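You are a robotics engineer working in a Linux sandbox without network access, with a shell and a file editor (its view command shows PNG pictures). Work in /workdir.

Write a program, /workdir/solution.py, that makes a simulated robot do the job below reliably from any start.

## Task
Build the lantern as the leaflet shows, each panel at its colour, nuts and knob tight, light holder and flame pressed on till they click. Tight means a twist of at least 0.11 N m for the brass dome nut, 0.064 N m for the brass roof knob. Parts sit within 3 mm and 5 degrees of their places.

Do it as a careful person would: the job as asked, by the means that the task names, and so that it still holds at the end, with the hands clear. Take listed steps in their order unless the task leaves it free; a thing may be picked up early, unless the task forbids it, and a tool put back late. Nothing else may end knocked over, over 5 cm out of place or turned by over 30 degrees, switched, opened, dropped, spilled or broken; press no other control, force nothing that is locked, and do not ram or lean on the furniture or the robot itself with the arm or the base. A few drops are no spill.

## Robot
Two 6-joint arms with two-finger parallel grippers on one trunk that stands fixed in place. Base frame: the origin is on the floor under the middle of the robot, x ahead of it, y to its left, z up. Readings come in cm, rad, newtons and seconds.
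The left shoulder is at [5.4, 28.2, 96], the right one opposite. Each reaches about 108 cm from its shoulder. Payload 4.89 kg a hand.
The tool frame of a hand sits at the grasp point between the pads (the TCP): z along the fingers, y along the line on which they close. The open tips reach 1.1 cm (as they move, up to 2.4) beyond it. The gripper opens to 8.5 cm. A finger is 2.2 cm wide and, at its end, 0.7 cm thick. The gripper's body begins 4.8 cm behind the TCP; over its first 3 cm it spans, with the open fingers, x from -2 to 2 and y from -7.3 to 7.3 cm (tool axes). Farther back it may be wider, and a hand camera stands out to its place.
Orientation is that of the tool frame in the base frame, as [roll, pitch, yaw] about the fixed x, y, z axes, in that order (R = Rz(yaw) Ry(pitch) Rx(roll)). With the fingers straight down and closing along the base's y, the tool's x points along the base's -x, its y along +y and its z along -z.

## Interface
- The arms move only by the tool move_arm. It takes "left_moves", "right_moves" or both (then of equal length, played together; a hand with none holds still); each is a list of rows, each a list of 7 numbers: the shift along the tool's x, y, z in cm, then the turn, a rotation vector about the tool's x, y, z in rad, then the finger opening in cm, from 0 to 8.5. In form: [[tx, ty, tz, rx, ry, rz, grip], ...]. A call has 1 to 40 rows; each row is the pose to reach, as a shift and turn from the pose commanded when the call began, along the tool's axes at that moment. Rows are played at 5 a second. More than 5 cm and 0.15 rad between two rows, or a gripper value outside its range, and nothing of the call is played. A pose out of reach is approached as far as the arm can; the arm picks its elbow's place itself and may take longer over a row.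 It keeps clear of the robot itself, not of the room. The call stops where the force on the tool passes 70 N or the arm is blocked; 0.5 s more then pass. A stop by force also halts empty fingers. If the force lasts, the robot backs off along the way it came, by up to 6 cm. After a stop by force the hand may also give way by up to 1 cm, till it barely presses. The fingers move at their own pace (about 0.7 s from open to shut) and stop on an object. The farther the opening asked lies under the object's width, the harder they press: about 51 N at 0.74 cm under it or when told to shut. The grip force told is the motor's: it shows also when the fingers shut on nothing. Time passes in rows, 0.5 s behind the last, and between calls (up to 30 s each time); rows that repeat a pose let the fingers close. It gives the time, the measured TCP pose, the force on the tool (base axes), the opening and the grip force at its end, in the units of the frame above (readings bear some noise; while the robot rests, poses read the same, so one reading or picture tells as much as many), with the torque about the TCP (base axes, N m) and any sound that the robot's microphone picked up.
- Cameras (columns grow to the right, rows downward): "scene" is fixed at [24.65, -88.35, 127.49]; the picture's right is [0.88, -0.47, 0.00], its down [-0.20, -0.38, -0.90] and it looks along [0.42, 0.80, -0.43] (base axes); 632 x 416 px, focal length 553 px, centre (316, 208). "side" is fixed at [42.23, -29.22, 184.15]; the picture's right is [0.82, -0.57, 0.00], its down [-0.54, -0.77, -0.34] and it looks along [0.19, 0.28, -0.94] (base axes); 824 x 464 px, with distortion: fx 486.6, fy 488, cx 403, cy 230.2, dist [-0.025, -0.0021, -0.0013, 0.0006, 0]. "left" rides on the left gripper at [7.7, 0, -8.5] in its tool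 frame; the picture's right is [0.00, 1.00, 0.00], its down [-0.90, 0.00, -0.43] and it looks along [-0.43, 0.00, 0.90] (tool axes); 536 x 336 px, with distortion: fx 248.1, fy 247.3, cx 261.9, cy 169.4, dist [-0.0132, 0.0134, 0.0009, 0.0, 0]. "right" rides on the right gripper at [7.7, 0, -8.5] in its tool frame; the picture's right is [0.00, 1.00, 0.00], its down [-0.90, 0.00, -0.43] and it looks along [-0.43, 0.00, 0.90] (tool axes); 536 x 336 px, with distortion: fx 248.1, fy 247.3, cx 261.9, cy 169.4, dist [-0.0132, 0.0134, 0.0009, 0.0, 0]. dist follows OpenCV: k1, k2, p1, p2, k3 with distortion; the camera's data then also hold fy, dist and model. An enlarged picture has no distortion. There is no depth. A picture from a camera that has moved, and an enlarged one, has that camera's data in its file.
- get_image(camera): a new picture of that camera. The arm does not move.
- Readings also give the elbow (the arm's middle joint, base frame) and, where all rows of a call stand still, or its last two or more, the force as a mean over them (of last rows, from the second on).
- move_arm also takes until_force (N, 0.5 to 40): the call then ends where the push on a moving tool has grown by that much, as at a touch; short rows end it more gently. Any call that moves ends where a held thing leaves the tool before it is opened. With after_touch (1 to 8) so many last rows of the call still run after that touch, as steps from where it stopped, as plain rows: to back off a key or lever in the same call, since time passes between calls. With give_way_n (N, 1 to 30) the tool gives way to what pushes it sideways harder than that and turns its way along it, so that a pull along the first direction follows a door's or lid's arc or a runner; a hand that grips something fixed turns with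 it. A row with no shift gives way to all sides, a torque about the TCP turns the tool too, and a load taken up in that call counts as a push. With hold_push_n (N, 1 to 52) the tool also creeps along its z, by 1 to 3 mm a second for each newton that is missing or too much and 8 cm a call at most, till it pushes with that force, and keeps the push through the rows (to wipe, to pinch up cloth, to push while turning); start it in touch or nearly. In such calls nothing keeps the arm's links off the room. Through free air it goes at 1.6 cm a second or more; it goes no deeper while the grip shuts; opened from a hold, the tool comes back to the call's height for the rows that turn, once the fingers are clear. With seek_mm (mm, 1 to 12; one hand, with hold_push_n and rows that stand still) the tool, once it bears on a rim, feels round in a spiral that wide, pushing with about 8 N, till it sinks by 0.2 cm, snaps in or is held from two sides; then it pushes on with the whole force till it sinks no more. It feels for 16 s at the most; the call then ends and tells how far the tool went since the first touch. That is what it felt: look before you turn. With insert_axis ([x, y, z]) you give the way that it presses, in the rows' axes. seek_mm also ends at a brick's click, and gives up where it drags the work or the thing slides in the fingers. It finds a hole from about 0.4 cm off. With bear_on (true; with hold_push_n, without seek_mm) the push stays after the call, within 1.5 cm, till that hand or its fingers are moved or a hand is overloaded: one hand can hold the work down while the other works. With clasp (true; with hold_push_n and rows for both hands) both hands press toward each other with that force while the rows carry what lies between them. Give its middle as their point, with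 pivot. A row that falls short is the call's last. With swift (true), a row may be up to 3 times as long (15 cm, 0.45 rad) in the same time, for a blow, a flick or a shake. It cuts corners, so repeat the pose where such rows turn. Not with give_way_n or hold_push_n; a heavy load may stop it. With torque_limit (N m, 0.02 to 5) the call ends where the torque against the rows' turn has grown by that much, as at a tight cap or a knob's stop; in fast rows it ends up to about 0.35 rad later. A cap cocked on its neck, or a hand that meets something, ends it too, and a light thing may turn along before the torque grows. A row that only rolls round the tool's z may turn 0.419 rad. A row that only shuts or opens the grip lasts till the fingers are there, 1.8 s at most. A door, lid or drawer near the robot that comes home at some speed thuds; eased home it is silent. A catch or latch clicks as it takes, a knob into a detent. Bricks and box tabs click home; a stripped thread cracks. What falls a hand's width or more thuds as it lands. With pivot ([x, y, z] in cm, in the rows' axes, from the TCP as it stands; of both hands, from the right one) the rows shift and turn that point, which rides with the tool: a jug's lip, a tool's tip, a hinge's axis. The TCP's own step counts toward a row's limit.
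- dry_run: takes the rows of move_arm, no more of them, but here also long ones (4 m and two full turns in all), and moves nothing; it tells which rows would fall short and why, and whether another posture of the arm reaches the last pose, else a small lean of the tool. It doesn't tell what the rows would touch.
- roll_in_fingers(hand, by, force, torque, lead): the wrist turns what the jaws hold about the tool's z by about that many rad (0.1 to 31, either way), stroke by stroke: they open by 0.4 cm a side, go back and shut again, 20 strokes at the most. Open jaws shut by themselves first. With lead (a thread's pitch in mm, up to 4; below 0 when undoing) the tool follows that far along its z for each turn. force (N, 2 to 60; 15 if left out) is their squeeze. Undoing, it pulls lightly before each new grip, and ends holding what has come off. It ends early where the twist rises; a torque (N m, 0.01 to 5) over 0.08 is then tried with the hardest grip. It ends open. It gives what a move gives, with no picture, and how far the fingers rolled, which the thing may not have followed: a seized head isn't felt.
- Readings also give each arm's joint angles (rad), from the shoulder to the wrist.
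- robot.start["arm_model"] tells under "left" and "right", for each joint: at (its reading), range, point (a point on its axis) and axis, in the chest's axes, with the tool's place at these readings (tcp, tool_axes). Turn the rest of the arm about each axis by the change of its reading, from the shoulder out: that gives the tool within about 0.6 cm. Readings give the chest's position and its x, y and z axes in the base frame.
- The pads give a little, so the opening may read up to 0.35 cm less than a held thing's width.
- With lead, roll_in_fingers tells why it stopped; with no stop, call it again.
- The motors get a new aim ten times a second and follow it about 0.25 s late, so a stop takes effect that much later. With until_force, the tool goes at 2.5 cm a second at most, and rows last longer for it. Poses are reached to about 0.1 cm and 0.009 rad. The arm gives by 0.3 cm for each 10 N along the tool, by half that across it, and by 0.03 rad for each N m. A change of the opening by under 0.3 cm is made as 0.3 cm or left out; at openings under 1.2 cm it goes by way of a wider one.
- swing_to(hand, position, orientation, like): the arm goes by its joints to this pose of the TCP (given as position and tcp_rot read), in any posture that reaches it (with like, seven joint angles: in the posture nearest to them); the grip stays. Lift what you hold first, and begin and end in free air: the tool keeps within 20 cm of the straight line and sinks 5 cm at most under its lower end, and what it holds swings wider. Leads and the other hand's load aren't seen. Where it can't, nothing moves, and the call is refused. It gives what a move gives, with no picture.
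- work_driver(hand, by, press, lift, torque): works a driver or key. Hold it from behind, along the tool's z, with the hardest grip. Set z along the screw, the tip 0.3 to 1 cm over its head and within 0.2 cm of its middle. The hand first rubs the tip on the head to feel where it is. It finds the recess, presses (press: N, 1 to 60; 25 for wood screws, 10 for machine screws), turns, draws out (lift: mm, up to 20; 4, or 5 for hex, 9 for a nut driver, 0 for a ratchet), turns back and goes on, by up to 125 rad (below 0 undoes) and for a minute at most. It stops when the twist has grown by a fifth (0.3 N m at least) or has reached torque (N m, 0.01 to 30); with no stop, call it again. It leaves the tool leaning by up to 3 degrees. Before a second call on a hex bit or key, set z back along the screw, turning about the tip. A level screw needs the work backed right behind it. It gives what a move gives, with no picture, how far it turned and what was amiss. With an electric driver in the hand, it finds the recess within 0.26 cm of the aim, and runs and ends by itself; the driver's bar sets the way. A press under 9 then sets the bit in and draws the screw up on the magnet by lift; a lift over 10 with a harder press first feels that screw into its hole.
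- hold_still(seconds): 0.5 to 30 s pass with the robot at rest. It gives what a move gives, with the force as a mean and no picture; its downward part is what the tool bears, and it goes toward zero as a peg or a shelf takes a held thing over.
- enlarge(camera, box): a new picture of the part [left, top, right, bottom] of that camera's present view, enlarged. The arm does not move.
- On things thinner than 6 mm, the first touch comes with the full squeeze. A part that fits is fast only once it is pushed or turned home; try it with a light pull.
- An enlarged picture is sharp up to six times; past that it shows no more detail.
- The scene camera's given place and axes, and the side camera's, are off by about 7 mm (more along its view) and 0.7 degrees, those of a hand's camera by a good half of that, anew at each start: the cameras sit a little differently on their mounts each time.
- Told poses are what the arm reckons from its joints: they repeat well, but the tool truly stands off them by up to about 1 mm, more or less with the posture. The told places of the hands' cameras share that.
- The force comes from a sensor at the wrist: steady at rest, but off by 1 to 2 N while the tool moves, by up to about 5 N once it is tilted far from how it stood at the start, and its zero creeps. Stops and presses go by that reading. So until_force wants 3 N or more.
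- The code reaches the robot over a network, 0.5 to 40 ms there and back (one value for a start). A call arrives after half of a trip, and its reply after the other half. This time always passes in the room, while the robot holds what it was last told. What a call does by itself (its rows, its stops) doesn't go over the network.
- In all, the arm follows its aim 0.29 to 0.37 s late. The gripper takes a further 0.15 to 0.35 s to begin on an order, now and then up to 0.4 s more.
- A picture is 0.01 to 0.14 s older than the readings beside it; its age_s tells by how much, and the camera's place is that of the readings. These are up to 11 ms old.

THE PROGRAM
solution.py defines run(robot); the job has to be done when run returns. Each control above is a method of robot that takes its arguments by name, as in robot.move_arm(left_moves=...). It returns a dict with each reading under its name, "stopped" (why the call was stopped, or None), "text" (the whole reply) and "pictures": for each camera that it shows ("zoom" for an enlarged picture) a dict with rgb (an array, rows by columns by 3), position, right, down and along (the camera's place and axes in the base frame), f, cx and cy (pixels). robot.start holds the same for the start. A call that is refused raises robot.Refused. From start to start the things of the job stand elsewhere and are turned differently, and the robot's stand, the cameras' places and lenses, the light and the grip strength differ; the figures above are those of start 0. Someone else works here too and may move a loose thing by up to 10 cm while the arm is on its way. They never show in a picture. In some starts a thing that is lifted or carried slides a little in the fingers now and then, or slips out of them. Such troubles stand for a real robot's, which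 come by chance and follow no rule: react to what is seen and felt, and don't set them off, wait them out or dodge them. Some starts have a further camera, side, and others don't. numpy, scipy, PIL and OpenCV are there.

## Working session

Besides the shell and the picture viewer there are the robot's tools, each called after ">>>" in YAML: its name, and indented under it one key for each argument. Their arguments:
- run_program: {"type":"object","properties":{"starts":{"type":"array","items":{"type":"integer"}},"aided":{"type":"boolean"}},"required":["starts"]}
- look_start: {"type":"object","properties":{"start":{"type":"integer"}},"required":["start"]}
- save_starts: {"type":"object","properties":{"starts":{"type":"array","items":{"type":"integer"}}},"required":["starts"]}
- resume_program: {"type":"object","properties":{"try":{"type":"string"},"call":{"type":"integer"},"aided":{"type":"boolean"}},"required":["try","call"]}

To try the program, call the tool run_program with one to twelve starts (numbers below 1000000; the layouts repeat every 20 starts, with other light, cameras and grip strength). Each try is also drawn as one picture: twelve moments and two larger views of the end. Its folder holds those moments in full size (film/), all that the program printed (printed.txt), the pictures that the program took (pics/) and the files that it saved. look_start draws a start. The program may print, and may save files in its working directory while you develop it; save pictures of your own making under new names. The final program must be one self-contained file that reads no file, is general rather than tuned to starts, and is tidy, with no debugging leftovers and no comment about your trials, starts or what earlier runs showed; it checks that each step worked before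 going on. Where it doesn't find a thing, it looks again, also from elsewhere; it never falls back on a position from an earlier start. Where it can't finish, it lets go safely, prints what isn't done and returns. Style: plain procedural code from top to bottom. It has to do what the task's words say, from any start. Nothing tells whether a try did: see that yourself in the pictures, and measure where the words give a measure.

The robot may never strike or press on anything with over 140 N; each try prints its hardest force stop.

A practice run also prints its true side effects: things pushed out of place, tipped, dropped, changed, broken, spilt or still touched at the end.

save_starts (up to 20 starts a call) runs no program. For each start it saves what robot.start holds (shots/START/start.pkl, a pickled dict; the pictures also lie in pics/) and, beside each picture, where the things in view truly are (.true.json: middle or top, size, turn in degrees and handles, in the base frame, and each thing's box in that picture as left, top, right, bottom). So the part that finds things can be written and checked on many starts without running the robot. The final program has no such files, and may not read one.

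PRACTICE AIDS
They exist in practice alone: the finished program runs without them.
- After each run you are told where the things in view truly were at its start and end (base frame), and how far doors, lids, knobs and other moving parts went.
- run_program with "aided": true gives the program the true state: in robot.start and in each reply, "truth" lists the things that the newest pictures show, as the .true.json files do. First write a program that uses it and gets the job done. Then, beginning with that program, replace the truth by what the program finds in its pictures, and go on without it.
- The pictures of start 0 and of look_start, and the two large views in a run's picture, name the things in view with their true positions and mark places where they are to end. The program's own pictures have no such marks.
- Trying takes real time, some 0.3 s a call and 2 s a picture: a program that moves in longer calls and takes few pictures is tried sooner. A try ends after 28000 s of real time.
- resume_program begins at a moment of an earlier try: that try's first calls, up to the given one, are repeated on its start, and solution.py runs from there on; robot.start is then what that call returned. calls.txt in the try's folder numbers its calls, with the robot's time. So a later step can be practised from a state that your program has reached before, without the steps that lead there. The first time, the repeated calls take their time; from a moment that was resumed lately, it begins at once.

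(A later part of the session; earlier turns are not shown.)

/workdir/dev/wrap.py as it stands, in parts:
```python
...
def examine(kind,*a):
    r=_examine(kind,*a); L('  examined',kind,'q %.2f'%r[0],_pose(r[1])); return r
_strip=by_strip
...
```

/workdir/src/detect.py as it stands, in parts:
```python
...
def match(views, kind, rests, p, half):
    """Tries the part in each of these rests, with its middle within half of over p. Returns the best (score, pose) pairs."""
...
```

>>> run_program:
  starts: [48,49,50,51,52,53,54,55,56,57,58,59]
  aided: true

```text
start 48: the program ran to its end; ended at 3225 s after 1421 calls; force stops 0; side effects: none; picture: runs/023_start48/film.png
truly, at the start (base frame, cm): lantern base middle [82.6, -5.0, 81.9], turned -90.0 degrees; grooved corner post middle [67.8, 25.2, 80.6], turned -90.0 degrees; yellow sun panel middle [80.1, 35.1, 80.5], turned -90.0 degrees; grooved corner post middle [67.8, 18.2, 80.6], turned 0.0 degrees; green leaf panel middle [66.5, 35.2, 80.5], turned -90.0 degrees; grooved corner post middle [76.8, 25.1, 80.6], turned 90.0 degrees; blue wave panel middle [86.9, 35.1, 80.5], turned -90.0 degrees; grooved corner post middle [76.8, 18.1, 80.6], turned -90.0 degrees; pink heart panel middle [73.3, 35.2, 80.5], turned -90.0 degrees; battery tea light middle [75.6, -29.2, 76.1], turned -3.0 degrees; lantern top frame middle [86.5, -27.3, 76.1], turned -95.0 degrees; lantern roof middle [85.2, -41.8, 77.0], turned -95.0 degrees; brass dome nut middle [67.7, -18.7, 75.5], turned 70.0 degrees; brass dome nut middle [67.0, -25.7, 75.5], turned 26.0 degrees; brass dome nut middle [69.5, -29.9, 75.5], turned -142.0 degrees; brass dome nut middle [68.4, -37.8, 75.5], turned -160.0 degrees
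truly, at the end (base frame, cm): lantern base middle [76.0, -4.7, 81.9], turned -93.0 degrees; grooved corner post middle [80.8, -10.0, 81.8], turned 87.0 degrees; yellow sun panel middle [71.1, -4.5, 81.7], turned 87.0 degrees; grooved corner post middle [70.8, -9.5, 81.8], turned -2.0 degrees; green leaf panel middle [75.8, -9.7, 81.7], turned -2.0 degrees; grooved corner post middle [81.3, 0.0, 81.8], turned 179.0 degrees; blue wave panel middle [81.1, -5.0, 81.7], turned -93.0 degrees; grooved corner post middle [71.3, 0.5, 81.8], turned -92.0 degrees; pink heart panel middle [76.3, 0.3, 81.7], turned 177.0 degrees; battery tea light middle [75.6, -29.1, 76.1], turned -3.0 degrees; lantern top frame middle [76.0, -4.8, 88.3], turned -92.0 degrees; lantern roof middle [76.0, -4.8, 90.5], turned -91.0 degrees; brass dome nut middle [80.8, -9.9, 89.7], turned -104.0 degrees; brass dome nut middle [70.8, -9.5, 89.7], turned 50.0 degrees; brass dome nut middle [81.3, 0.0, 89.7], turned -126.0 degrees; brass dome nut middle [71.3, 0.5, 89.7], turned 115.0 degrees
calls 1421 cpu 131 real 4684

start 49: the program ran to its end; ended at 3008 s after 1380 calls; force stops 0; side effects: none; picture: runs/023_start49/film.png
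truly, at the start (base frame, cm): lantern base middle [75.9, -3.2, 81.9], turned -79.0 degrees; grooved corner post middle [66.7, 27.6, 80.6], turned -89.0 degrees; yellow sun panel middle [78.7, 37.8, 80.5], turned -89.0 degrees; grooved corner post middle [66.8, 20.6, 80.6], turned 1.0 degrees; green leaf panel middle [65.1, 37.6, 80.5], turned -89.0 degrees; grooved corner post middle [75.7, 27.8, 80.6], turned 91.0 degrees; blue wave panel middle [85.5, 38.0, 80.5], turned -89.0 degrees; grooved corner post middle [75.8, 20.8, 80.6], turned -89.0 degrees; pink heart panel middle [71.9, 37.7, 80.5], turned -89.0 degrees; battery tea light middle [67.9, -26.0, 76.1], turned -37.0 degrees; lantern top frame middle [81.6, -23.5, 76.1], turned -90.0 degrees; lantern roof middle [79.3, -36.7, 77.0], turned -93.0 degrees; brass dome nut middle [63.1, -18.5, 75.5], turned -90.0 degrees; brass dome nut middle [63.1, -23.5, 75.5], turned -90.0 degrees; brass dome nut middle [63.1, -28.5, 75.5], turned -90.0 degrees; brass dome nut middle [60.6, -33.2, 75.5], turned -111.0 degrees
truly, at the end (base frame, cm): lantern base middle [74.7, -3.4, 81.9], turned -77.0 degrees; grooved corner post middle [80.7, -7.1, 81.8], turned 103.0 degrees; yellow sun panel middle [69.8, -4.5, 81.7], turned 103.0 degrees; grooved corner post middle [70.9, -9.3, 81.8], turned 12.0 degrees; green leaf panel middle [75.9, -8.2, 81.7], turned -167.0 degrees; grooved corner post middle [78.5, 2.6, 81.8], turned -166.0 degrees; blue wave panel middle [79.6, -2.3, 81.7], turned 103.0 degrees; grooved corner post middle [68.7, 0.4, 81.8], turned -77.0 degrees; pink heart panel middle [73.7, 1.5, 81.7], turned -168.0 degrees; battery tea light middle [68.0, -26.0, 76.1], turned -37.0 degrees; lantern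 top frame middle [74.6, -3.5, 88.3], turned 13.0 degrees; lantern roof middle [89.2, -25.8, 76.6], turned -152.0 degrees; brass dome nut middle [68.7, 0.4, 89.7], turned -67.0 degrees; brass dome nut middle [80.7, -7.2, 89.7], turned -49.0 degrees; brass dome nut middle [78.5, 2.6, 89.7], turned -36.0 degrees; brass dome nut middle [70.9, -9.4, 89.7], turned 122.0 degrees
GAVE UP roof step time
calls 1380 cpu 149 real 4197

start 50: the program ran to its end; ended at 1748 s after 1167 calls; force stops 0; side effects: none; picture: runs/023_start50/film.png
truly, at the start (base frame, cm): lantern base middle [69.9, -3.2, 81.9], turned -91.0 degrees; grooved corner post middle [60.5, 28.7, 80.6], turned -88.0 degrees; yellow sun panel middle [72.5, 39.0, 80.5], turned -88.0 degrees; grooved corner post middle [60.7, 21.7, 80.6], turned 2.0 degrees; green leaf panel middle [58.9, 38.6, 80.5], turned -88.0 degrees; grooved corner post middle [69.5, 28.9, 80.6], turned 92.0 degrees; blue wave panel middle [79.3, 39.2, 80.5], turned -88.0 degrees; grooved corner post middle [69.7, 21.9, 80.6], turned -88.0 degrees; pink heart panel middle [65.7, 38.8, 80.5], turned -88.0 degrees; battery tea light middle [62.8, -27.0, 76.1], turned -91.0 degrees; lantern top frame middle [76.2, -21.4, 76.1], turned 102.0 degrees; lantern roof middle [74.3, -37.7, 77.0], turned -91.0 degrees; brass dome nut middle [56.3, -17.8, 75.5], turned -91.0 degrees; brass dome nut middle [56.2, -22.8, 75.5], turned -91.0 degrees; brass dome nut middle [56.0, -27.8, 75.5], turned -91.0 degrees; brass dome nut middle [55.9, -32.8, 75.5], turned -91.0 degrees
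truly, at the end (base frame, cm): lantern base middle [70.0, -3.2, 81.9], turned -91.0 degrees; grooved corner post middle [74.9, -8.2, 81.8], turned 90.0 degrees; yellow sun panel middle [65.2, -3.0, 81.7], turned 89.0 degrees; grooved corner post middle [65.0, -8.0, 81.8], turned -3.0 degrees; green leaf panel middle [70.0, -8.1, 81.7], turned 179.0 degrees; grooved corner post middle [75.2, 1.7, 81.8], turned 179.0 degrees; blue wave panel middle [75.0, -3.2, 81.7], turned 89.0 degrees; grooved corner post middle [65.2, 2.0, 81.8], turned -90.0 degrees; pink heart panel middle [70.3, 1.9, 81.7], turned 179.0 degrees; battery tea light middle [62.8, -27.0, 76.1], turned -91.0 degrees; lantern top frame middle [62.1, -17.2, 76.9], turned -179.0 degrees; lantern roof middle [74.3, -37.7, 77.0], turned -91.0 degrees; brass dome nut middle [56.3, -17.8, 75.5], turned -91.0 degrees; brass dome nut middle [56.2, -22.8, 75.5], turned -91.0 degrees; brass dome nut middle [56.0, -27.8, 75.5], turned -91.0 degrees; brass dome nut middle [55.9, -32.8, 75.5], turned -91.0 degrees
GAVE UP frame step time
calls 1167 cpu 84 real 2239

start 51: the program ran to its end; ended at 2800 s after 1153 calls; force stops 0; side effects: none; picture: runs/023_start51/film.png
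truly, at the start (base frame, cm): lantern base middle [72.0, -8.7, 81.9], turned -89.0 degrees; grooved corner post middle [58.9, 23.4, 80.6], turned -90.0 degrees; yellow sun panel middle [71.1, 33.4, 80.5], turned -90.0 degrees; grooved corner post middle [58.9, 16.4, 80.6], turned 0.0 degrees; green leaf panel middle [57.5, 33.4, 80.5], turned -90.0 degrees; grooved corner post middle [67.9, 23.4, 80.6], turned 90.0 degrees; blue wave panel middle [77.9, 33.4, 80.5], turned -90.0 degrees; grooved corner post middle [67.9, 16.4, 80.6], turned -90.0 degrees; pink heart panel middle [64.3, 33.4, 80.5], turned -90.0 degrees; battery tea light middle [64.0, -30.8, 76.1], turned -91.0 degrees; lantern top frame middle [75.8, -26.9, 76.1], turned -91.0 degrees; lantern roof middle [74.7, -41.9, 77.0], turned -157.0 degrees; brass dome nut middle [58.6, -19.7, 75.5], turned 59.0 degrees; brass dome nut middle [57.3, -26.7, 75.5], turned -91.0 degrees; brass dome nut middle [57.3, -31.7, 75.5], turned -91.0 degrees; brass dome nut middle [57.2, -36.7, 75.5], turned -91.0 degrees
truly, at the end (base frame, cm): lantern base middle [72.1, -8.8, 81.9], turned -91.0 degrees; grooved corner post middle [77.0, -13.8, 81.8], turned 88.0 degrees; yellow sun panel middle [67.1, -8.7, 81.7], turned 89.0 degrees; grooved corner post middle [67.1, -13.7, 81.8], turned -1.0 degrees; green leaf panel middle [72.1, -13.7, 81.7], turned 179.0 degrees; grooved corner post middle [77.1, -3.8, 81.8], turned 179.0 degrees; blue wave panel middle [77.2, -8.9, 81.7], turned -90.0 degrees; grooved corner post middle [67.2, -3.7, 81.8], turned -91.0 degrees; pink heart panel middle [72.2, -3.7, 81.7], turned 179.0 degrees; battery tea light middle [64.0, -30.8, 76.1], turned -91.0 degrees; lantern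 top frame middle [72.1, -8.9, 88.3], turned -1.0 degrees; lantern roof middle [72.1, -8.9, 90.5], turned -180.0 degrees; brass dome nut middle [67.2, -3.7, 89.7], turned -176.0 degrees; brass dome nut middle [77.1, -13.9, 89.7], turned -50.0 degrees; brass dome nut middle [77.2, -3.9, 89.7], turned -67.0 degrees; brass dome nut middle [67.1, -13.7, 89.7], turned 139.0 degrees
calls 1153 cpu 176 real 4160

start 52: the program ran to its end; ended at 3310 s after 1540 calls; force stops 0; side effects: none; picture: runs/023_start52/film.png
truly, at the start (base frame, cm): lantern base middle [76.8, -16.3, 81.9], turned -94.0 degrees; grooved corner post middle [64.9, 14.8, 80.6], turned -98.0 degrees; yellow sun panel middle [78.3, 23.1, 80.5], turned -98.0 degrees; grooved corner post middle [63.9, 7.9, 80.6], turned -8.0 degrees; green leaf panel middle [64.8, 24.9, 80.5], turned -98.0 degrees; grooved corner post middle [73.8, 13.6, 80.6], turned 82.0 degrees; blue wave panel middle [85.0, 22.2, 80.5], turned -98.0 degrees; grooved corner post middle [72.8, 6.7, 80.6], turned -98.0 degrees; pink heart panel middle [71.6, 24.0, 80.5], turned -98.0 degrees; battery tea light middle [67.3, -40.0, 76.1], turned -174.0 degrees; lantern top frame middle [80.4, -36.4, 76.1], turned -93.0 degrees; lantern roof middle [79.6, -50.8, 77.0], turned -93.0 degrees; brass dome nut middle [62.2, -30.3, 75.5], turned -93.0 degrees; brass dome nut middle [61.9, -35.3, 75.5], turned -93.0 degrees; brass dome nut middle [60.4, -44.8, 75.5], turned -165.0 degrees; brass dome nut middle [65.0, -48.0, 75.5], turned 123.0 degrees
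truly, at the end (base frame, cm): lantern base middle [76.6, -16.0, 81.9], turned -97.0 degrees; grooved corner post middle [80.9, -21.5, 81.8], turned 82.0 degrees; yellow sun panel middle [71.6, -15.4, 81.7], turned -97.0 degrees; grooved corner post middle [71.0, -20.3, 81.8], turned 84.0 degrees; green leaf panel middle [75.9, -20.9, 81.7], turned 173.0 degrees; grooved corner post middle [82.1, -11.7, 81.8], turned 172.0 degrees; blue wave panel middle [81.5, -16.6, 81.7], turned 83.0 degrees; grooved corner post middle [72.2, -10.5, 81.8], turned -97.0 degrees; pink heart panel middle [77.2, -11.1, 81.7], turned -7.0 degrees; battery tea light middle [67.3, -40.0, 76.1], turned -174.0 degrees; lantern top frame middle [76.6, -16.0, 88.3], turned -7.0 degrees; lantern roof middle [76.6, -16.0, 90.5], turned 174.0 degrees; brass dome nut middle [72.2, -10.5, 89.7], turned 32.0 degrees; brass dome nut middle [80.9, -21.6, 89.7], turned -144.0 degrees; brass dome nut middle [82.1, -11.7, 89.7], turned -142.0 degrees; brass dome nut middle [71.0, -20.4, 89.7], turned 104.0 degrees
calls 1540 cpu 155 real 4850

start 53: the program ran to its end; ended at 3510 s after 1625 calls; force stops 0; side effects: none; picture: runs/023_start53/film.png
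truly, at the start (base frame, cm): lantern base middle [71.8, -7.5, 81.9], turned -97.0 degrees; grooved corner post middle [60.4, 26.1, 80.6], turned -96.0 degrees; yellow sun panel middle [73.6, 34.8, 80.5], turned -96.0 degrees; grooved corner post middle [59.7, 19.2, 80.6], turned -6.0 degrees; green leaf panel middle [60.0, 36.2, 80.5], turned -96.0 degrees; grooved corner post middle [69.3, 25.2, 80.6], turned 84.0 degrees; blue wave panel middle [80.3, 34.1, 80.5], turned -96.0 degrees; grooved corner post middle [68.6, 18.3, 80.6], turned -96.0 degrees; pink heart panel middle [66.8, 35.5, 80.5], turned -96.0 degrees; battery tea light middle [64.8, -32.5, 76.1], turned -90.0 degrees; lantern top frame middle [76.6, -28.5, 76.1], turned -90.0 degrees; lantern roof middle [76.6, -43.0, 77.0], turned -90.0 degrees; brass dome nut middle [53.2, -18.4, 74.9], turned -4.0 degrees; brass dome nut middle [58.1, -28.5, 75.5], turned -90.0 degrees; brass dome nut middle [58.1, -33.5, 75.5], turned -90.0 degrees; brass dome nut middle [58.1, -38.5, 75.5], turned -90.0 degrees
truly, at the end (base frame, cm): lantern base middle [71.5, -7.7, 81.9], turned -99.0 degrees; grooved corner post middle [67.3, -2.0, 81.8], turned -99.0 degrees; yellow sun panel middle [61.9, 7.3, 74.1], turned 83.0 degrees; grooved corner post middle [65.8, -11.8, 81.8], turned -9.0 degrees; green leaf panel middle [70.7, -12.7, 81.7], turned 171.0 degrees; grooved corner post middle [77.2, -3.5, 81.8], turned 172.0 degrees; blue wave panel middle [76.4, -8.4, 81.7], turned 81.0 degrees; grooved corner post middle [75.6, -13.5, 81.8], turned 81.0 degrees; pink heart panel middle [72.1, -2.8, 81.7], turned 171.0 degrees; battery tea light middle [64.8, -32.5, 76.1], turned -90.0 degrees; lantern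 top frame middle [71.5, -7.7, 88.3], turned -99.0 degrees; lantern roof middle [71.5, -7.7, 90.5], turned -97.0 degrees; brass dome nut middle [67.3, -1.9, 89.7], turned 44.0 degrees; brass dome nut middle [65.7, -11.8, 89.7], turned -93.0 degrees; brass dome nut middle [77.2, -3.5, 89.7], turned -90.0 degrees; brass dome nut middle [75.6, -13.4, 89.7], turned 138.0 degrees
GAVE UP yellow step time
calls 1625 cpu 158 real 4760

start 54: the program ran to its end; ended at 3440 s after 1580 calls; force stops 0; side effects: ln panel heart on the floor; picture: runs/023_start54/film.png
truly, at the start (base frame, cm): lantern base middle [80.9, -21.7, 81.9], turned -97.0 degrees; grooved corner post middle [69.9, 12.1, 80.6], turned -97.0 degrees; yellow sun panel middle [83.3, 20.4, 80.5], turned -97.0 degrees; grooved corner post middle [69.0, 5.1, 80.6], turned -7.0 degrees; green leaf panel middle [69.8, 22.2, 80.5], turned -97.0 degrees; grooved corner post middle [78.8, 10.9, 80.6], turned 83.0 degrees; blue wave panel middle [90.1, 19.5, 80.5], turned -97.0 degrees; grooved corner post middle [77.9, 4.0, 80.6], turned -97.0 degrees; pink heart panel middle [76.6, 21.3, 80.5], turned -97.0 degrees; battery tea light middle [74.3, -45.8, 76.1], turned -86.0 degrees; lantern top frame middle [85.8, -41.0, 76.1], turned -86.0 degrees; lantern roof middle [90.3, -56.0, 77.0], turned -93.0 degrees; brass dome nut middle [66.8, -36.5, 75.5], turned 87.0 degrees; brass dome nut middle [67.3, -42.2, 75.5], turned -86.0 degrees; brass dome nut middle [67.7, -47.2, 75.5], turned -86.0 degrees; brass dome nut middle [68.0, -52.2, 75.5], turned -86.0 degrees
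truly, at the end (base frame, cm): lantern base middle [81.3, -21.1, 81.9], turned -97.0 degrees; grooved corner post middle [77.0, -15.6, 81.8], turned -97.0 degrees; yellow sun panel middle [76.4, -20.5, 81.7], turned -97.0 degrees; grooved corner post middle [75.8, -25.5, 81.8], turned -9.0 degrees; green leaf panel middle [80.7, -26.1, 81.7], turned 173.0 degrees; grooved corner post middle [86.9, -16.8, 81.8], turned 173.0 degrees; blue wave panel middle [86.2, -21.8, 81.7], turned 83.0 degrees; grooved corner post middle [85.6, -26.7, 81.8], turned 81.0 degrees; pink heart panel middle [46.9, 8.5, 0.1], turned -13.0 degrees; battery tea light middle [74.3, -45.8, 76.1], turned -86.0 degrees; lantern top frame middle [81.3, -21.2, 88.3], turned -97.0 degrees; lantern roof middle [83.6, -22.5, 91.2], turned -78.0 degrees; brass dome nut middle [85.6, -26.7, 89.7], turned 163.0 degrees; brass dome nut middle [75.7, -25.5, 89.7], turned -94.0 degrees; brass dome nut middle [86.9, -16.8, 89.7], turned -74.0 degrees; brass dome nut middle [77.0, -15.5, 89.7], turned -73.0 degrees
GAVE UP pink step time
GAVE UP roof step time
calls 1580 cpu 368 real 4685

start 55: the program ran to its end; ended at 2570 s after 1095 calls; force stops 0; side effects: none; picture: runs/023_start55/film.png
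truly, at the start (base frame, cm): lantern base middle [75.0, -6.4, 81.9], turned -86.0 degrees; grooved corner post middle [64.3, 24.8, 80.6], turned -91.0 degrees; yellow sun panel middle [76.6, 34.7, 80.5], turned -91.0 degrees; grooved corner post middle [64.2, 17.8, 80.6], turned -1.0 degrees; green leaf panel middle [63.0, 34.8, 80.5], turned -91.0 degrees; grooved corner post middle [73.3, 24.7, 80.6], turned 89.0 degrees; blue wave panel middle [83.4, 34.6, 80.5], turned -91.0 degrees; grooved corner post middle [73.2, 17.7, 80.6], turned -91.0 degrees; pink heart panel middle [69.8, 34.8, 80.5], turned -91.0 degrees; battery tea light middle [69.6, -30.9, 76.1], turned -121.0 degrees; lantern top frame middle [82.5, -26.3, 76.1], turned -94.0 degrees; lantern roof middle [81.6, -40.8, 77.0], turned -94.0 degrees; brass dome nut middle [66.4, -20.3, 75.5], turned -36.0 degrees; brass dome nut middle [64.1, -25.2, 75.5], turned -94.0 degrees; brass dome nut middle [62.4, -28.9, 75.5], turned 13.0 degrees; brass dome nut middle [61.3, -36.3, 75.5], turned -39.0 degrees
truly, at the end (base frame, cm): lantern base middle [74.8, -6.4, 81.9], turned -86.0 degrees; grooved corner post middle [80.2, -11.0, 81.8], turned 94.0 degrees; yellow sun panel middle [69.9, -6.7, 81.7], turned 94.0 degrees; grooved corner post middle [70.2, -11.7, 81.8], turned 2.0 degrees; green leaf panel middle [75.1, -11.4, 81.7], turned 4.0 degrees; grooved corner post middle [79.5, -1.0, 81.8], turned -174.0 degrees; blue wave panel middle [79.8, -6.0, 81.7], turned -86.0 degrees; grooved corner post middle [69.5, -1.7, 81.8], turned -86.0 degrees; pink heart panel middle [74.5, -1.4, 81.7], turned -176.0 degrees; battery tea light middle [69.6, -30.9, 76.1], turned -121.0 degrees; lantern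 top frame middle [74.8, -6.4, 88.3], turned 4.0 degrees; lantern roof middle [74.9, -6.4, 90.5], turned -85.0 degrees; brass dome nut middle [69.5, -1.7, 89.7], turned -48.0 degrees; brass dome nut middle [80.2, -11.0, 89.7], turned -109.0 degrees; brass dome nut middle [79.5, -1.0, 89.7], turned 32.0 degrees; brass dome nut middle [70.2, -11.7, 89.7], turned 20.0 degrees
calls 1095 cpu 94 real 3835

start 56: the program ran to its end; ended at 4019 s after 2000 calls; force stops 0; side effects: none; picture: runs/023_start56/film.png
truly, at the start (base frame, cm): lantern base middle [81.9, -11.3, 81.9], turned -92.0 degrees; grooved corner post middle [69.3, 20.9, 80.6], turned -93.0 degrees; yellow sun panel middle [82.1, 30.2, 80.5], turned -93.0 degrees; grooved corner post middle [69.0, 13.9, 80.6], turned -3.0 degrees; green leaf panel middle [68.5, 30.9, 80.5], turned -93.0 degrees; grooved corner post middle [78.3, 20.4, 80.6], turned 87.0 degrees; blue wave panel middle [88.9, 29.8, 80.5], turned -93.0 degrees; grooved corner post middle [77.9, 13.4, 80.6], turned -93.0 degrees; pink heart panel middle [75.3, 30.6, 80.5], turned -93.0 degrees; battery tea light middle [74.4, -35.7, 76.1], turned -88.0 degrees; lantern top frame middle [86.0, -31.2, 76.1], turned -88.0 degrees; lantern roof middle [86.6, -45.7, 77.0], turned -88.0 degrees; brass dome nut middle [67.3, -26.9, 75.5], turned -88.0 degrees; brass dome nut middle [67.5, -31.9, 75.5], turned -88.0 degrees; brass dome nut middle [67.7, -36.9, 75.5], turned -88.0 degrees; brass dome nut middle [72.0, -41.7, 75.5], turned -18.0 degrees
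truly, at the end (base frame, cm): lantern base middle [78.6, -11.1, 81.9], turned -93.0 degrees; grooved corner post middle [83.3, -16.3, 81.8], turned 86.0 degrees; yellow sun panel middle [76.1, 2.7, 74.9], turned 97.0 degrees; grooved corner post middle [73.3, -15.8, 81.8], turned -3.0 degrees; green leaf panel middle [78.3, -16.0, 81.7], turned 177.0 degrees; grooved corner post middle [83.9, -6.4, 81.8], turned 175.0 degrees; blue wave panel middle [83.6, -11.3, 81.7], turned -93.0 degrees; grooved corner post middle [74.0, -5.8, 81.8], turned -92.0 degrees; pink heart panel middle [79.0, -6.1, 81.7], turned -3.0 degrees; battery tea light middle [73.9, -36.3, 76.1], turned -88.0 degrees; lantern top frame middle [78.6, -11.1, 88.3], turned -3.0 degrees; lantern roof middle [78.6, -11.1, 90.5], turned -93.0 degrees; brass dome nut middle [73.3, -15.8, 89.7], turned -101.0 degrees; brass dome nut middle [83.3, -16.4, 89.7], turned 123.0 degrees; brass dome nut middle [83.9, -6.4, 89.7], turned -67.0 degrees; brass dome nut middle [75.2, -2.6, 74.9], turned -74.0 degrees
GAVE UP yellow step time
GAVE UP nut3 step time
GAVE UP knob step time
calls 2000 cpu 200 real 4876

start 57: the program ran to its end; ended at 3931 s after 1789 calls; force stops 0; side effects: none; picture: runs/023_start57/film.png
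truly, at the start (base frame, cm): lantern base middle [79.9, -21.5, 81.9], turned -93.0 degrees; grooved corner post middle [71.0, 8.8, 80.6], turned -88.0 degrees; yellow sun panel middle [82.9, 19.3, 80.5], turned -88.0 degrees; grooved corner post middle [71.3, 1.8, 80.6], turned 2.0 degrees; green leaf panel middle [69.3, 18.7, 80.5], turned -88.0 degrees; grooved corner post middle [80.0, 9.2, 80.6], turned 92.0 degrees; blue wave panel middle [89.6, 19.6, 80.5], turned -88.0 degrees; grooved corner post middle [80.3, 2.2, 80.6], turned -88.0 degrees; pink heart panel middle [76.1, 19.0, 80.5], turned -88.0 degrees; battery tea light middle [74.1, -47.9, 76.1], turned 179.0 degrees; lantern top frame middle [86.4, -43.1, 76.1], turned -91.0 degrees; lantern roof middle [82.4, -57.5, 77.0], turned -28.0 degrees; brass dome nut middle [66.1, -35.2, 75.5], turned 163.0 degrees; brass dome nut middle [66.3, -42.4, 75.5], turned 180.0 degrees; brass dome nut middle [66.6, -47.3, 75.5], turned 127.0 degrees; brass dome nut middle [70.3, -52.8, 75.5], turned 68.0 degrees
truly, at the end (base frame, cm): lantern base middle [80.0, -22.7, 81.9], turned -87.0 degrees; grooved corner post middle [85.2, -27.4, 81.8], turned 93.0 degrees; yellow sun panel middle [66.4, -11.0, 74.9], turned -71.0 degrees; grooved corner post middle [74.8, -17.9, 81.8], turned -90.0 degrees; green leaf panel middle [80.2, -27.6, 81.7], turned -177.0 degrees; grooved corner post middle [84.8, -17.5, 81.8], turned -177.0 degrees; blue wave panel middle [85.0, -22.4, 81.7], turned 92.0 degrees; grooved corner post middle [75.2, -27.9, 81.8], turned 1.0 degrees; pink heart panel middle [79.9, -17.7, 81.7], turned -177.0 degrees; battery tea light middle [74.0, -48.1, 76.1], turned -178.0 degrees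; lantern top frame middle [80.0, -22.7, 88.3], turned 3.0 degrees; lantern roof middle [80.0, -22.7, 90.5], turned 4.0 degrees; brass dome nut middle [84.8, -17.4, 89.7], turned 157.0 degrees; brass dome nut middle [75.2, -27.9, 89.7], turned 177.0 degrees; brass dome nut middle [74.8, -17.9, 89.7], turned 145.0 degrees; brass dome nut middle [85.2, -27.4, 89.7], turned 87.0 degrees
GAVE UP yellow step time
calls 1789 cpu 180 real 5460

start 58: the program ran to its end; ended at 2825 s after 1166 calls; force stops 0; side effects: none; picture: runs/023_start58/film.png
truly, at the start (base frame, cm): lantern base middle [75.6, -20.4, 81.9], turned -89.0 degrees; grooved corner post middle [62.9, 9.9, 80.6], turned -90.0 degrees; yellow sun panel middle [75.2, 19.9, 80.5], turned -90.0 degrees; grooved corner post middle [62.9, 2.9, 80.6], turned 0.0 degrees; green leaf panel middle [61.6, 19.9, 80.5], turned -90.0 degrees; grooved corner post middle [71.9, 9.9, 80.6], turned 90.0 degrees; blue wave panel middle [82.0, 19.9, 80.5], turned -90.0 degrees; grooved corner post middle [71.9, 2.9, 80.6], turned -90.0 degrees; pink heart panel middle [68.4, 19.9, 80.5], turned -90.0 degrees; battery tea light middle [69.3, -49.0, 76.1], turned 114.0 degrees; lantern top frame middle [81.6, -43.5, 76.1], turned -90.0 degrees; lantern roof middle [81.6, -58.0, 77.0], turned -90.0 degrees; brass dome nut middle [62.6, -36.9, 75.5], turned 24.0 degrees; brass dome nut middle [60.5, -44.3, 75.5], turned 18.0 degrees; brass dome nut middle [61.0, -50.1, 75.5], turned -141.0 degrees; brass dome nut middle [63.1, -53.5, 75.5], turned -90.0 degrees
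truly, at the end (base frame, cm): lantern base middle [75.5, -20.3, 81.9], turned -89.0 degrees; grooved corner post middle [80.6, -25.2, 81.8], turned 90.0 degrees; yellow sun panel middle [70.6, -20.4, 81.7], turned -89.0 degrees; grooved corner post middle [70.6, -25.4, 81.8], turned -1.0 degrees; green leaf panel middle [75.6, -25.3, 81.7], turned -179.0 degrees; grooved corner post middle [80.4, -15.2, 81.8], turned -179.0 degrees; blue wave panel middle [80.5, -20.1, 81.7], turned -89.0 degrees; grooved corner post middle [70.4, -15.4, 81.8], turned -89.0 degrees; pink heart panel middle [75.5, -15.3, 81.7], turned -179.0 degrees; battery tea light middle [68.1, -52.1, 76.1], turned 105.0 degrees; lantern top frame middle [75.4, -20.3, 88.3], turned 1.0 degrees; lantern roof middle [75.4, -20.3, 90.5], turned -87.0 degrees; brass dome nut middle [80.4, -15.2, 89.7], turned 99.0 degrees; brass dome nut middle [70.6, -25.4, 89.7], turned 60.0 degrees; brass dome nut middle [80.6, -25.2, 89.7], turned -155.0 degrees; brass dome nut middle [70.4, -15.4, 89.7], turned -72.0 degrees
calls 1166 cpu 119 real 4122

start 59: the program ran to its end; ended at 3707 s after 1656 calls; force stops 0; side effects: none; picture: runs/023_start59/film.png
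truly, at the start (base frame, cm): lantern base middle [86.4, -13.0, 81.9], turned -93.0 degrees; grooved corner post middle [74.3, 19.6, 80.6], turned -87.0 degrees; yellow sun panel middle [86.0, 30.2, 80.5], turned -87.0 degrees; grooved corner post middle [74.6, 12.6, 80.6], turned 3.0 degrees; green leaf panel middle [72.4, 29.5, 80.5], turned -87.0 degrees; grooved corner post middle [83.2, 20.0, 80.6], turned 93.0 degrees; blue wave panel middle [92.8, 30.5, 80.5], turned -87.0 degrees; grooved corner post middle [83.6, 13.0, 80.6], turned -87.0 degrees; pink heart panel middle [79.2, 29.8, 80.5], turned -87.0 degrees; battery tea light middle [78.6, -36.1, 76.1], turned 1.0 degrees; lantern top frame middle [91.6, -33.5, 76.1], turned -90.0 degrees; lantern roof middle [91.6, -48.0, 77.0], turned -90.0 degrees; brass dome nut middle [68.1, -24.6, 74.9], turned 110.0 degrees; brass dome nut middle [73.2, -31.9, 75.5], turned 73.0 degrees; brass dome nut middle [71.7, -39.9, 75.5], turned -112.0 degrees; brass dome nut middle [75.2, -46.0, 75.5], turned -173.0 degrees
truly, at the end (base frame, cm): lantern base middle [79.5, -13.2, 81.9], turned -94.0 degrees; grooved corner post middle [84.1, -18.6, 81.8], turned 86.0 degrees; yellow sun panel middle [74.5, -12.9, 81.7], turned -94.0 degrees; grooved corner post middle [74.1, -17.9, 81.8], turned -6.0 degrees; green leaf panel middle [79.2, -18.3, 81.7], turned 176.0 degrees; grooved corner post middle [84.8, -8.6, 81.8], turned 175.0 degrees; blue wave panel middle [84.4, -13.7, 81.7], turned 86.0 degrees; grooved corner post middle [74.9, -7.9, 81.8], turned -94.0 degrees; pink heart panel middle [79.8, -8.3, 81.7], turned -4.0 degrees; battery tea light middle [81.3, -39.5, 76.1], turned -9.0 degrees; lantern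 top frame middle [79.4, -13.3, 88.3], turned -94.0 degrees; lantern roof middle [79.5, -13.3, 90.5], turned -93.0 degrees; brass dome nut middle [74.8, -7.9, 89.7], turned 128.0 degrees; brass dome nut middle [74.1, -17.8, 89.7], turned 61.0 degrees; brass dome nut middle [84.8, -8.6, 89.7], turned -120.0 degrees; brass dome nut middle [84.1, -18.6, 89.7], turned -157.0 degrees
calls 1656 cpu 195 real 5049
```

```bash
cd /workdir
cat lg.py | head -30; for s in 48 49 50 51 52 53 54 55 56 57 58 59; do echo "== $s"; awk '/INJECTED/{printf "[drop %s z%s] ", $7, $(NF)} /CHECKPOINT/{ if (n>0) printf "<%s:%d @%d> ", $4, n, $1; n=0} /back_off$/{n++} /GAVE UP/{printf "GAVEUP "}' runs/023_start$s/log.txt; echo; done
```

```text
"""lg.py RUN [from to] [pattern]: condensed log"""
import sys,glob,re
for d in sorted(glob.glob('/workdir/runs/'+sys.argv[1]+'*'),key=lambda d:int(d.split('start')[-1])):
    if '_' in sys.argv[1] and not d.endswith(sys.argv[1]): continue
    try: L=open(d+'/log.txt').read().split('\n')
    except: continue
    if len(sys.argv)>3:
        for l in L:
            m=re.match(r' *(\d+) +[\d.]+ ',l)
            if m and int(sys.argv[2])<=int(m[1])<=int(sys.argv[3]) and (re.search(sys.argv[4],l) if len(sys.argv)>4 else not re.search(r' fit #|check_hold (right|left)$| (hover|sight|enter|seat|seems_unmoved|press|find_lantern)$| is_there \w+$',l)):
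                l=re.sub(r' +',' ',l).replace("{'until_force': ",'{u').replace('stopped in row ','s').replace('[ ','[').replace(' ]',']')
                print(l[:230])
    else:
        ck=[l for l in L if 'CHECKPOINT' in l]
        print(d.split('/')[-1],'last:',re.sub(' +',' ',ck[-1]) if ck else None)
        seen=set()
        for l in L:
            if '!!' in l or 'Error' in l or 'GAVE' in l:
                k=(l.split()[0],l.split('!!')[-1].split(' ',2)[-1])
                if k not in seen: seen.add(k); print('    ',re.sub(' +',' ',l)[:150])
== 48
[drop blue z103.22]] <blue:4 @626> [drop frame z80.65]] <frame:1 @949> [drop nut z93.61]] <nut0:2 @1041> <nut2:1 @1153> <nut3:3 @1279> [drop knob z82.58]] <knob:1 @1419> 
== 49
[drop nut z78.78]] <nut0:1 @846> [drop nut z78.79]] <nut2:1 @971> [drop roof z98.92]] GAVEUP <roof:3 @1380> 
== 50
GAVEUP 
== 51
<post2:2 @293> [drop green z]] <green:1 @623> [drop nut z78.77]] <nut2:1 @897> [drop roof z91.85]] <roof:1 @1038> [drop knob z82.52]] <knob:1 @1151> 
== 52
<post3:1 @329> <pink:3 @825> [drop nut z80.08]] <nut0:1 @1059> <nut1:1 @1138> [drop nut z78.86]] <nut2:1 @1210> [drop nut z96.18]] <nut3:1 @1307> [drop roof z89.49]] <roof:1 @1390> [drop knob z82.47]] <knob:1 @1538> 
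== 53
[drop yellow z102.95]] GAVEUP <yellow:8 @727> [drop pink z89.78]] <pink:4 @976> [drop frame z94.79]] <frame:1 @1164> [drop nut z80.45]] <nut0:1 @1237> <nut2:1 @1363> [drop roof z82.32]] <roof:4 @1556> 
== 54
[drop blue z102.91]] <blue:1 @410> [drop pink z97.38]] GAVEUP <pink:3 @768> <nut0:1 @1027> [drop nut z82.24]] <nut1:1 @1111> [drop roof z]] GAVEUP <roof:5 @1580> 
== 55
[drop yellow z86.25]] <yellow:1 @516> [drop nut z82.36]] <nut1:1 @839> [drop roof z93.46]] <roof:1 @982> [drop knob z80.01]] <knob:1 @1094> 
== 56
[drop yellow z102.92]] GAVEUP <yellow:7 @721> <green:1 @899> [drop nut z79.96]] <nut0:1 @1056> <nut2:1 @1179> GAVEUP <nut3:3 @1540> [drop roof z]] <roof:1 @1615> [drop knob z98.85]] GAVEUP <knob:2 @2000> 
== 57
[drop blue z]] <blue:5 @524> [drop yellow z102.69]] GAVEUP <yellow:7 @865> [drop pink z85.18]] <pink:1 @987> <green:1 @1226> <nut0:1 @1404> [drop nut z82.35]] <nut3:2 @1598> [drop roof z93.63]] <roof:1 @1664> [drop knob z82.58]] <knob:1 @1788> 
== 58
[drop pink z89.82]] <pink:1 @517> [drop green z87.16]] <green:1 @630> [drop nut z84.43]] <nut0:1 @816> [drop nut z]] <nut1:1 @925> [drop knob z82.45]] <knob:1 @1165> 
== 59
<post0:1 @200> [drop blue z99.66]] <blue:6 @700> [drop frame z81.67]] <frame:1 @1023> <nut2:1 @1187> <nut3:4 @1457> [drop roof z84.85]] <roof:1 @1526> <knob:1 @1654> 
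```

```bash
cd /workdir && cat > tr.py <<'E'
"""tr.py RUN_startK from to : one line per trouble"""
import sys,re
last=None
for l in open(f'/workdir/runs/{sys.argv[1]}/log.txt'):
    m=re.match(r' *(\d+) +[\d.]+ +(.*)',l)
    if m and int(sys.argv[2])<=int(m[1])<=int(sys.argv[3]):
        t=re.sub(' +',' ',m[2]).replace('[ ','[').replace(' ]',']')
        if t.startswith('!!'):
            k=(m[1],t.split(' ',2)[2])
            if k!=last: print(m[1],t[:110])
            last=k
        elif re.match('examined|grip |drag|nudge|strip.*FLIP|hand_over|set_down',t): print(m[1],t[:95].replace('examined','ex'))
E
python3 tr.py 023_start50 700 1167 | head -40; echo; python3 tr.py 023_start49 1040 1380 | head -30
```

```text
784 !! enter the frame does not go in
925 !! enter the frame does not go in
1062 !! enter the frame does not go in
1077 set_down right
1104 ex frame q 1.69 [60.04 -47.1 74.75] yaw 0.3 tilt 7.0
1104 grip right [60.08 -52.41 76.15] z [-0.01 0.12 -0.99] x [-1. -0.01 0.01] w 3.81 5.21
1107 !! take the frame is no longer where it was seen
1134 ex frame q 1.87 [62.61 -53.34 74.04] yaw 86.1 tilt 0.0
1134 grip right [62.95 -48.25 76.08] z [0. 0. -1.] x [-1. 0.07 0.] w 3.81 5.21
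1145 set_down right

1062 ex roof q 0.00 [74.25 -6.52 92.3] yaw 90.0 tilt 133.0
1066 ex roof q 0.00 [82.74 -6.78 77.86] yaw -135.0 tilt 133.0
1070 ex roof q 0.00 [80.54 -7.73 81.7] yaw -60.0 tilt 133.0
1074 ex roof q 0.00 [81.74 -7.43 79.3] yaw -60.0 tilt 133.0
1080 ex roof q 0.00 [76.04 -4.73 79.3] yaw -60.0 tilt 133.0
1084 ex roof q 0.00 [75.61 -3.88 81.7] yaw 75.0 tilt 133.0
1088 ex roof q 0.70 [78.22 -2.38 74.73] yaw 13.5 tilt 21.3
1092 ex roof q 0.00 [75.15 -7.4 88.74] yaw 20.0 tilt 0.0
1096 ex roof q 0.64 [76.68 -2.18 74.49] yaw 23.9 tilt 0.0
1100 ex roof q 0.00 [73.5 4.67 74.3] yaw 10.0 tilt 0.0
1106 ex roof q 0.72 [74.12 -9.18 92.83] yaw -77.3 tilt 142.2
1110 ex roof q 0.00 [79.96 -9.83 81.7] yaw -120.0 tilt 133.0
1114 ex roof q 0.56 [79.64 -12.28 77.95] yaw -73.8 tilt 133.9
1118 ex roof q 0.69 [77.87 -16.45 78.51] yaw 91.6 tilt 123.7
1122 ex roof q 0.00 [78.08 -4.19 77.86] yaw -165.0 tilt 133.0
1126 ex roof q 0.00 [82.02 -9.8 79.3] yaw -0.0 tilt 133.0
1130 ex roof q 0.00 [74.1 -5.83 93.61] yaw 12.2 tilt 0.0
1136 ex roof q 1.10 [63.29 -18.63 74.11] yaw -0.7 tilt 0.0
1142 ex roof q 0.72 [107.89 -27.85 77.6] yaw 88.7 tilt 129.9
1148 ex roof q 0.00 [107.59 -29.34 77.86] yaw 180.0 tilt 133.0
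1154 ex roof q 0.76 [86.73 -40.18 74.08] yaw 0.1 tilt 10.4
1158 ex roof q 1.12 [63.31 -18.62 74.08] yaw -0.7 tilt 0.0
1158 grip right [63.31 -18.62 79.32] z [0. 0. -1.] x [-1. 0.01 0.] w 2.36 3.76
1164 !! take the fingers did not close on the roof
1182 ex roof q 1.12 [63.28 -18.64 74.09] yaw -0.6 tilt 0.0
1182 grip right [63.28 -18.64 79.33] z [0. 0. -1.] x [-0.01 -1. 0.] w 2.36 3.76
1188 !! take the fingers did not close on the roof
1206 ex roof q 1.11 [63.28 -18.69 74.11] yaw -0.6 tilt 0.0
1214 ex roof q 0.00 [43.21 -16.54 77.86] yaw 180.0 tilt 133.0
1220 ex roof q 1.12 [63.29 -18.63 74.09] yaw -0.6 tilt 0.0
```

```bash
cd /workdir && python3 lg.py 023_start50 640 730 | grep -v "detect" | cut -c1-170 | head -62
```

```text
 643 1068.6 meas #228 rod n2 sh 0.86 [75.15 1.73 89.81] yaw -1.3 tilt 0.0 
 643 1068.6 meas #229 rod n2 sh 0.74 [74.96 -8.25 89.8] yaw -1.3 tilt 0.0 
 643 1068.6 meas #230 rod n2 sh 0.63 [65.17 2.02 89.77] yaw -1.3 tilt 0.0 
 643 1068.6 meas #231 rod n2 sh 0.81 [64.99 -8.09 89.83] yaw -1.3 tilt 0.0 
 643 1068.6 locate frame
 651 1082.8 meas #232 frame n2 sh 0.82 [76.2 -21.35 75.7] yaw 12.3 tilt 0.6 TRUE [76.2, -21.4] z75.6 y102.0 t0 ag 0.68
 651 1082.8 meas #233 frame n2 sh 0.82 [76.22 -21.34 75.75] yaw 12.2 tilt 1.5 TRUE [76.2, -21.4] z75.6 y102.0 t0 ag 0.68
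 651 1082.8 examined frame q 1.60 [76.21 -21.35 75.7] yaw 12.3 tilt 0.0
 651 1082.8 take frame
 651 1082.8 grip right [71.23 -22.44 77.74] z [0. 0. -1.] x [-0.21 0.98 0.] w 3.81 5.21
 654 1087.7 meas #234 frame n1 sh 0.87 [76.23 -21.34 75.67] yaw 12.3 tilt 0.1 TRUE [76.2, -21.4] z75.6 y102.0 t0
 654 1087.7 meas #235 frame n4 sh 0.85 [76.23 -21.34 75.67] yaw 12.3 tilt 0.2 TRUE [76.2, -21.4] z75.6 y102.0 t0
 656 1090.6 move r {u3.0} [71.28 -22.47 77.7] F [-0.2 0.6 1.4] w 5.24 | 
 658 1094.4 move r {u25.0} [71.24 -22.39 80.69] F [0. 0.9 -0.2] w 3.81 | 
 659 1094.4 hold #241 r frame fits 6 sh 0.78 d [0. 0. 0.03] rot [0.01 -0. 0.02]
 663 1102.0 bring right
 664 1102.0 hold #247 r frame fits 6 sh 0.51 d [-0. 0. 0.02] rot [0. 0. -0.]
 666 1103.2 hold #253 r frame fits 6 sh 0.53 d [-0. 0. 0.] rot [0. 0. -0.]
 667 1104.3 -> bring [70. -8.26 92.3] yaw 179.6 tilt 179.4
 668 1106.7 move r {u4.0} [69.9 -8.25 92.32] F [0.1 0.7 0.4] w 3.81 | 
 668 1106.7 -> hover [70. -8.26 92.3] yaw 179.6 tilt 179.4
 674 1114.0 move r {u3.0} [70.06 -8.26 91.79] F [-0.8 0.8 1.5] w 3.81 | s7 TOUCH
 677 1118.3 move r {u3.0} [70.05 -8.26 91.81] F [-0.3 0.5 1.4] w 3.81 | s7 TOUCH
 684 1126.7 move r {u3.0} [70.02 -8.3 91.81] F [-0.6 0.7 0.9] w 3.81 | s7 TOUCH
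 689 1133.0 move r {u3.0} [69.96 -8.18 91.77] F [1.5 0.5 1.1] w 3.81 | s7 TOUCH
 693 1138.4 move r {u3.0} [70.1 -8.3 91.89] F [-0.4 0.5 0.8] w 3.81 | s7 TOUCH
 697 1143.6 move r {u3.0} [70.13 -8.08 91.87] F [-0.2 0.6 2.] w 3.81 | s7 TOUCH
 701 1149.0 move r {u3.0} [69.89 -8.27 91.84] F [-0.6 0.1 1.9] w 3.81 | s7 TOUCH
 708 1157.2 move r {u3.0} [70.23 -8.3 91.85] F [0. 0.6 1.2] w 3.81 | s7 TOUCH
 714 1164.6 move r {u3.0} [69.97 -8.12 91.82] F [1.4 0.6 0.8] w 3.81 | s7 TOUCH
 716 1168.1 move r {u3.0} [69.92 -8.31 91.82] F [-0.8 1.1 0.9] w 3.81 | s8 TOUCH
 723 1176.4 move r {u3.0} [70.25 -8.23 91.85] F [-0.6 0.8 1.6] w 3.81 | s7 TOUCH
 727 1181.7 move r {u3.0} [69.85 -8.23 91.82] F [-0.6 0.9 0.6] w 3.81 | s7 TOUCH
```

```bash
cd /workdir && for s in 48 49 50 51 52 53 54 55 56 57 58 59; do echo -n "$s: "; awk '/put_frame/{f=1} f&&/ enter$/{e=1;n=0} e&&/until_force/{n++} e&&/ seat$|!! enter/{printf "pecks %d; ", n; e=0} f&&/hold #/&&/frame/{printf "(sh %s rot %s %s %s) ", $10,$(NF-2),$(NF-1),$NF} /CHECKPOINT frame/{exit}' runs/023_start$s/log.txt | sed 's/rot//g;s/\[//g;s/\]//g' | cut -c1-220; echo; done; cd runs/023_start50; python3 - <<'E'
import cv2,numpy as np,glob
ims=[cv2.imread(f) for f in ('f241_hold.jpg','f253_hold.jpg')]
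cv2.imwrite('/tmp/a.png',np.hstack(ims))
E
```

```text
48: (sh 0.49  -0. -0. -0.) (sh 0.59  -0. -0. -0.01) (sh 0.62  -0. -0. -0.) pecks 2; 

49: (sh 0.93  0. 0. -0.) (sh 0.70  -0. 0. 0.) (sh 0.69  -0. 0. 0.) pecks 2; 

50: (sh 0.78  0.01 -0. 0.02) (sh 0.51  0. 0. -0.) (sh 0.53  0. 0. -0.) pecks 25; (sh 0.42  -0. -0. 0.) (sh 0.48  -0. 0.01 -0.01) (sh 0.53  -0. 0. -0.) pecks 25; (sh 0.43  0. -0. 0.01) (sh 0.47  -0. 0.01 -0.01) (sh 0.51  -0. 

51: (sh 0.50  0. 0. 0.01) (sh 0.43  0. -0. -0.) (sh 0.35  0. -0. -0.) pecks 1; 

52: (sh 0.67  0. 0. 0.01) (sh 0.51  0. 0. 0.) (sh 0.50  0. -0. -0.) pecks 1; 

53: (sh 0.79  -0. 0. 0.01) (sh 0.70  0.01 0. ) (sh 0.45  0. 0. -0.) (sh 0.49  -0. 0. 0.) pecks 1; 

54: (sh 0.75  0. -0. 0.01) (sh 0.67  0. -0. -0.) (sh 0.68  -0. -0. -0.) pecks 1; 

55: (sh 0.85  0.01 0. 0.01) (sh 0.57  0. 0. -0.) (sh 0.59  0. 0. -0.) pecks 3; 

56: (sh 0.90  -0. -0. 0.01) (sh 0.63  -0. 0. -0.) (sh 0.65  -0. 0. -0.) pecks 2; 

57: (sh 0.71  0. -0. -0.) (sh 0.72  0.01 0. ) (sh 0.72  0. 0. 0.) pecks 1; 

58: (sh 0.82  0. 0. 0.01) (sh 0.64  0. 0. 0.) (sh 0.61  0. 0. -0.) pecks 1; 

59: (sh 0.67  -0. 0. -0.01) (sh 0.61  -0. 0. -0.) (sh 0.69  -0. 0. 0.) (sh 0.69  -0. 0. -0.) pecks 1; 
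```

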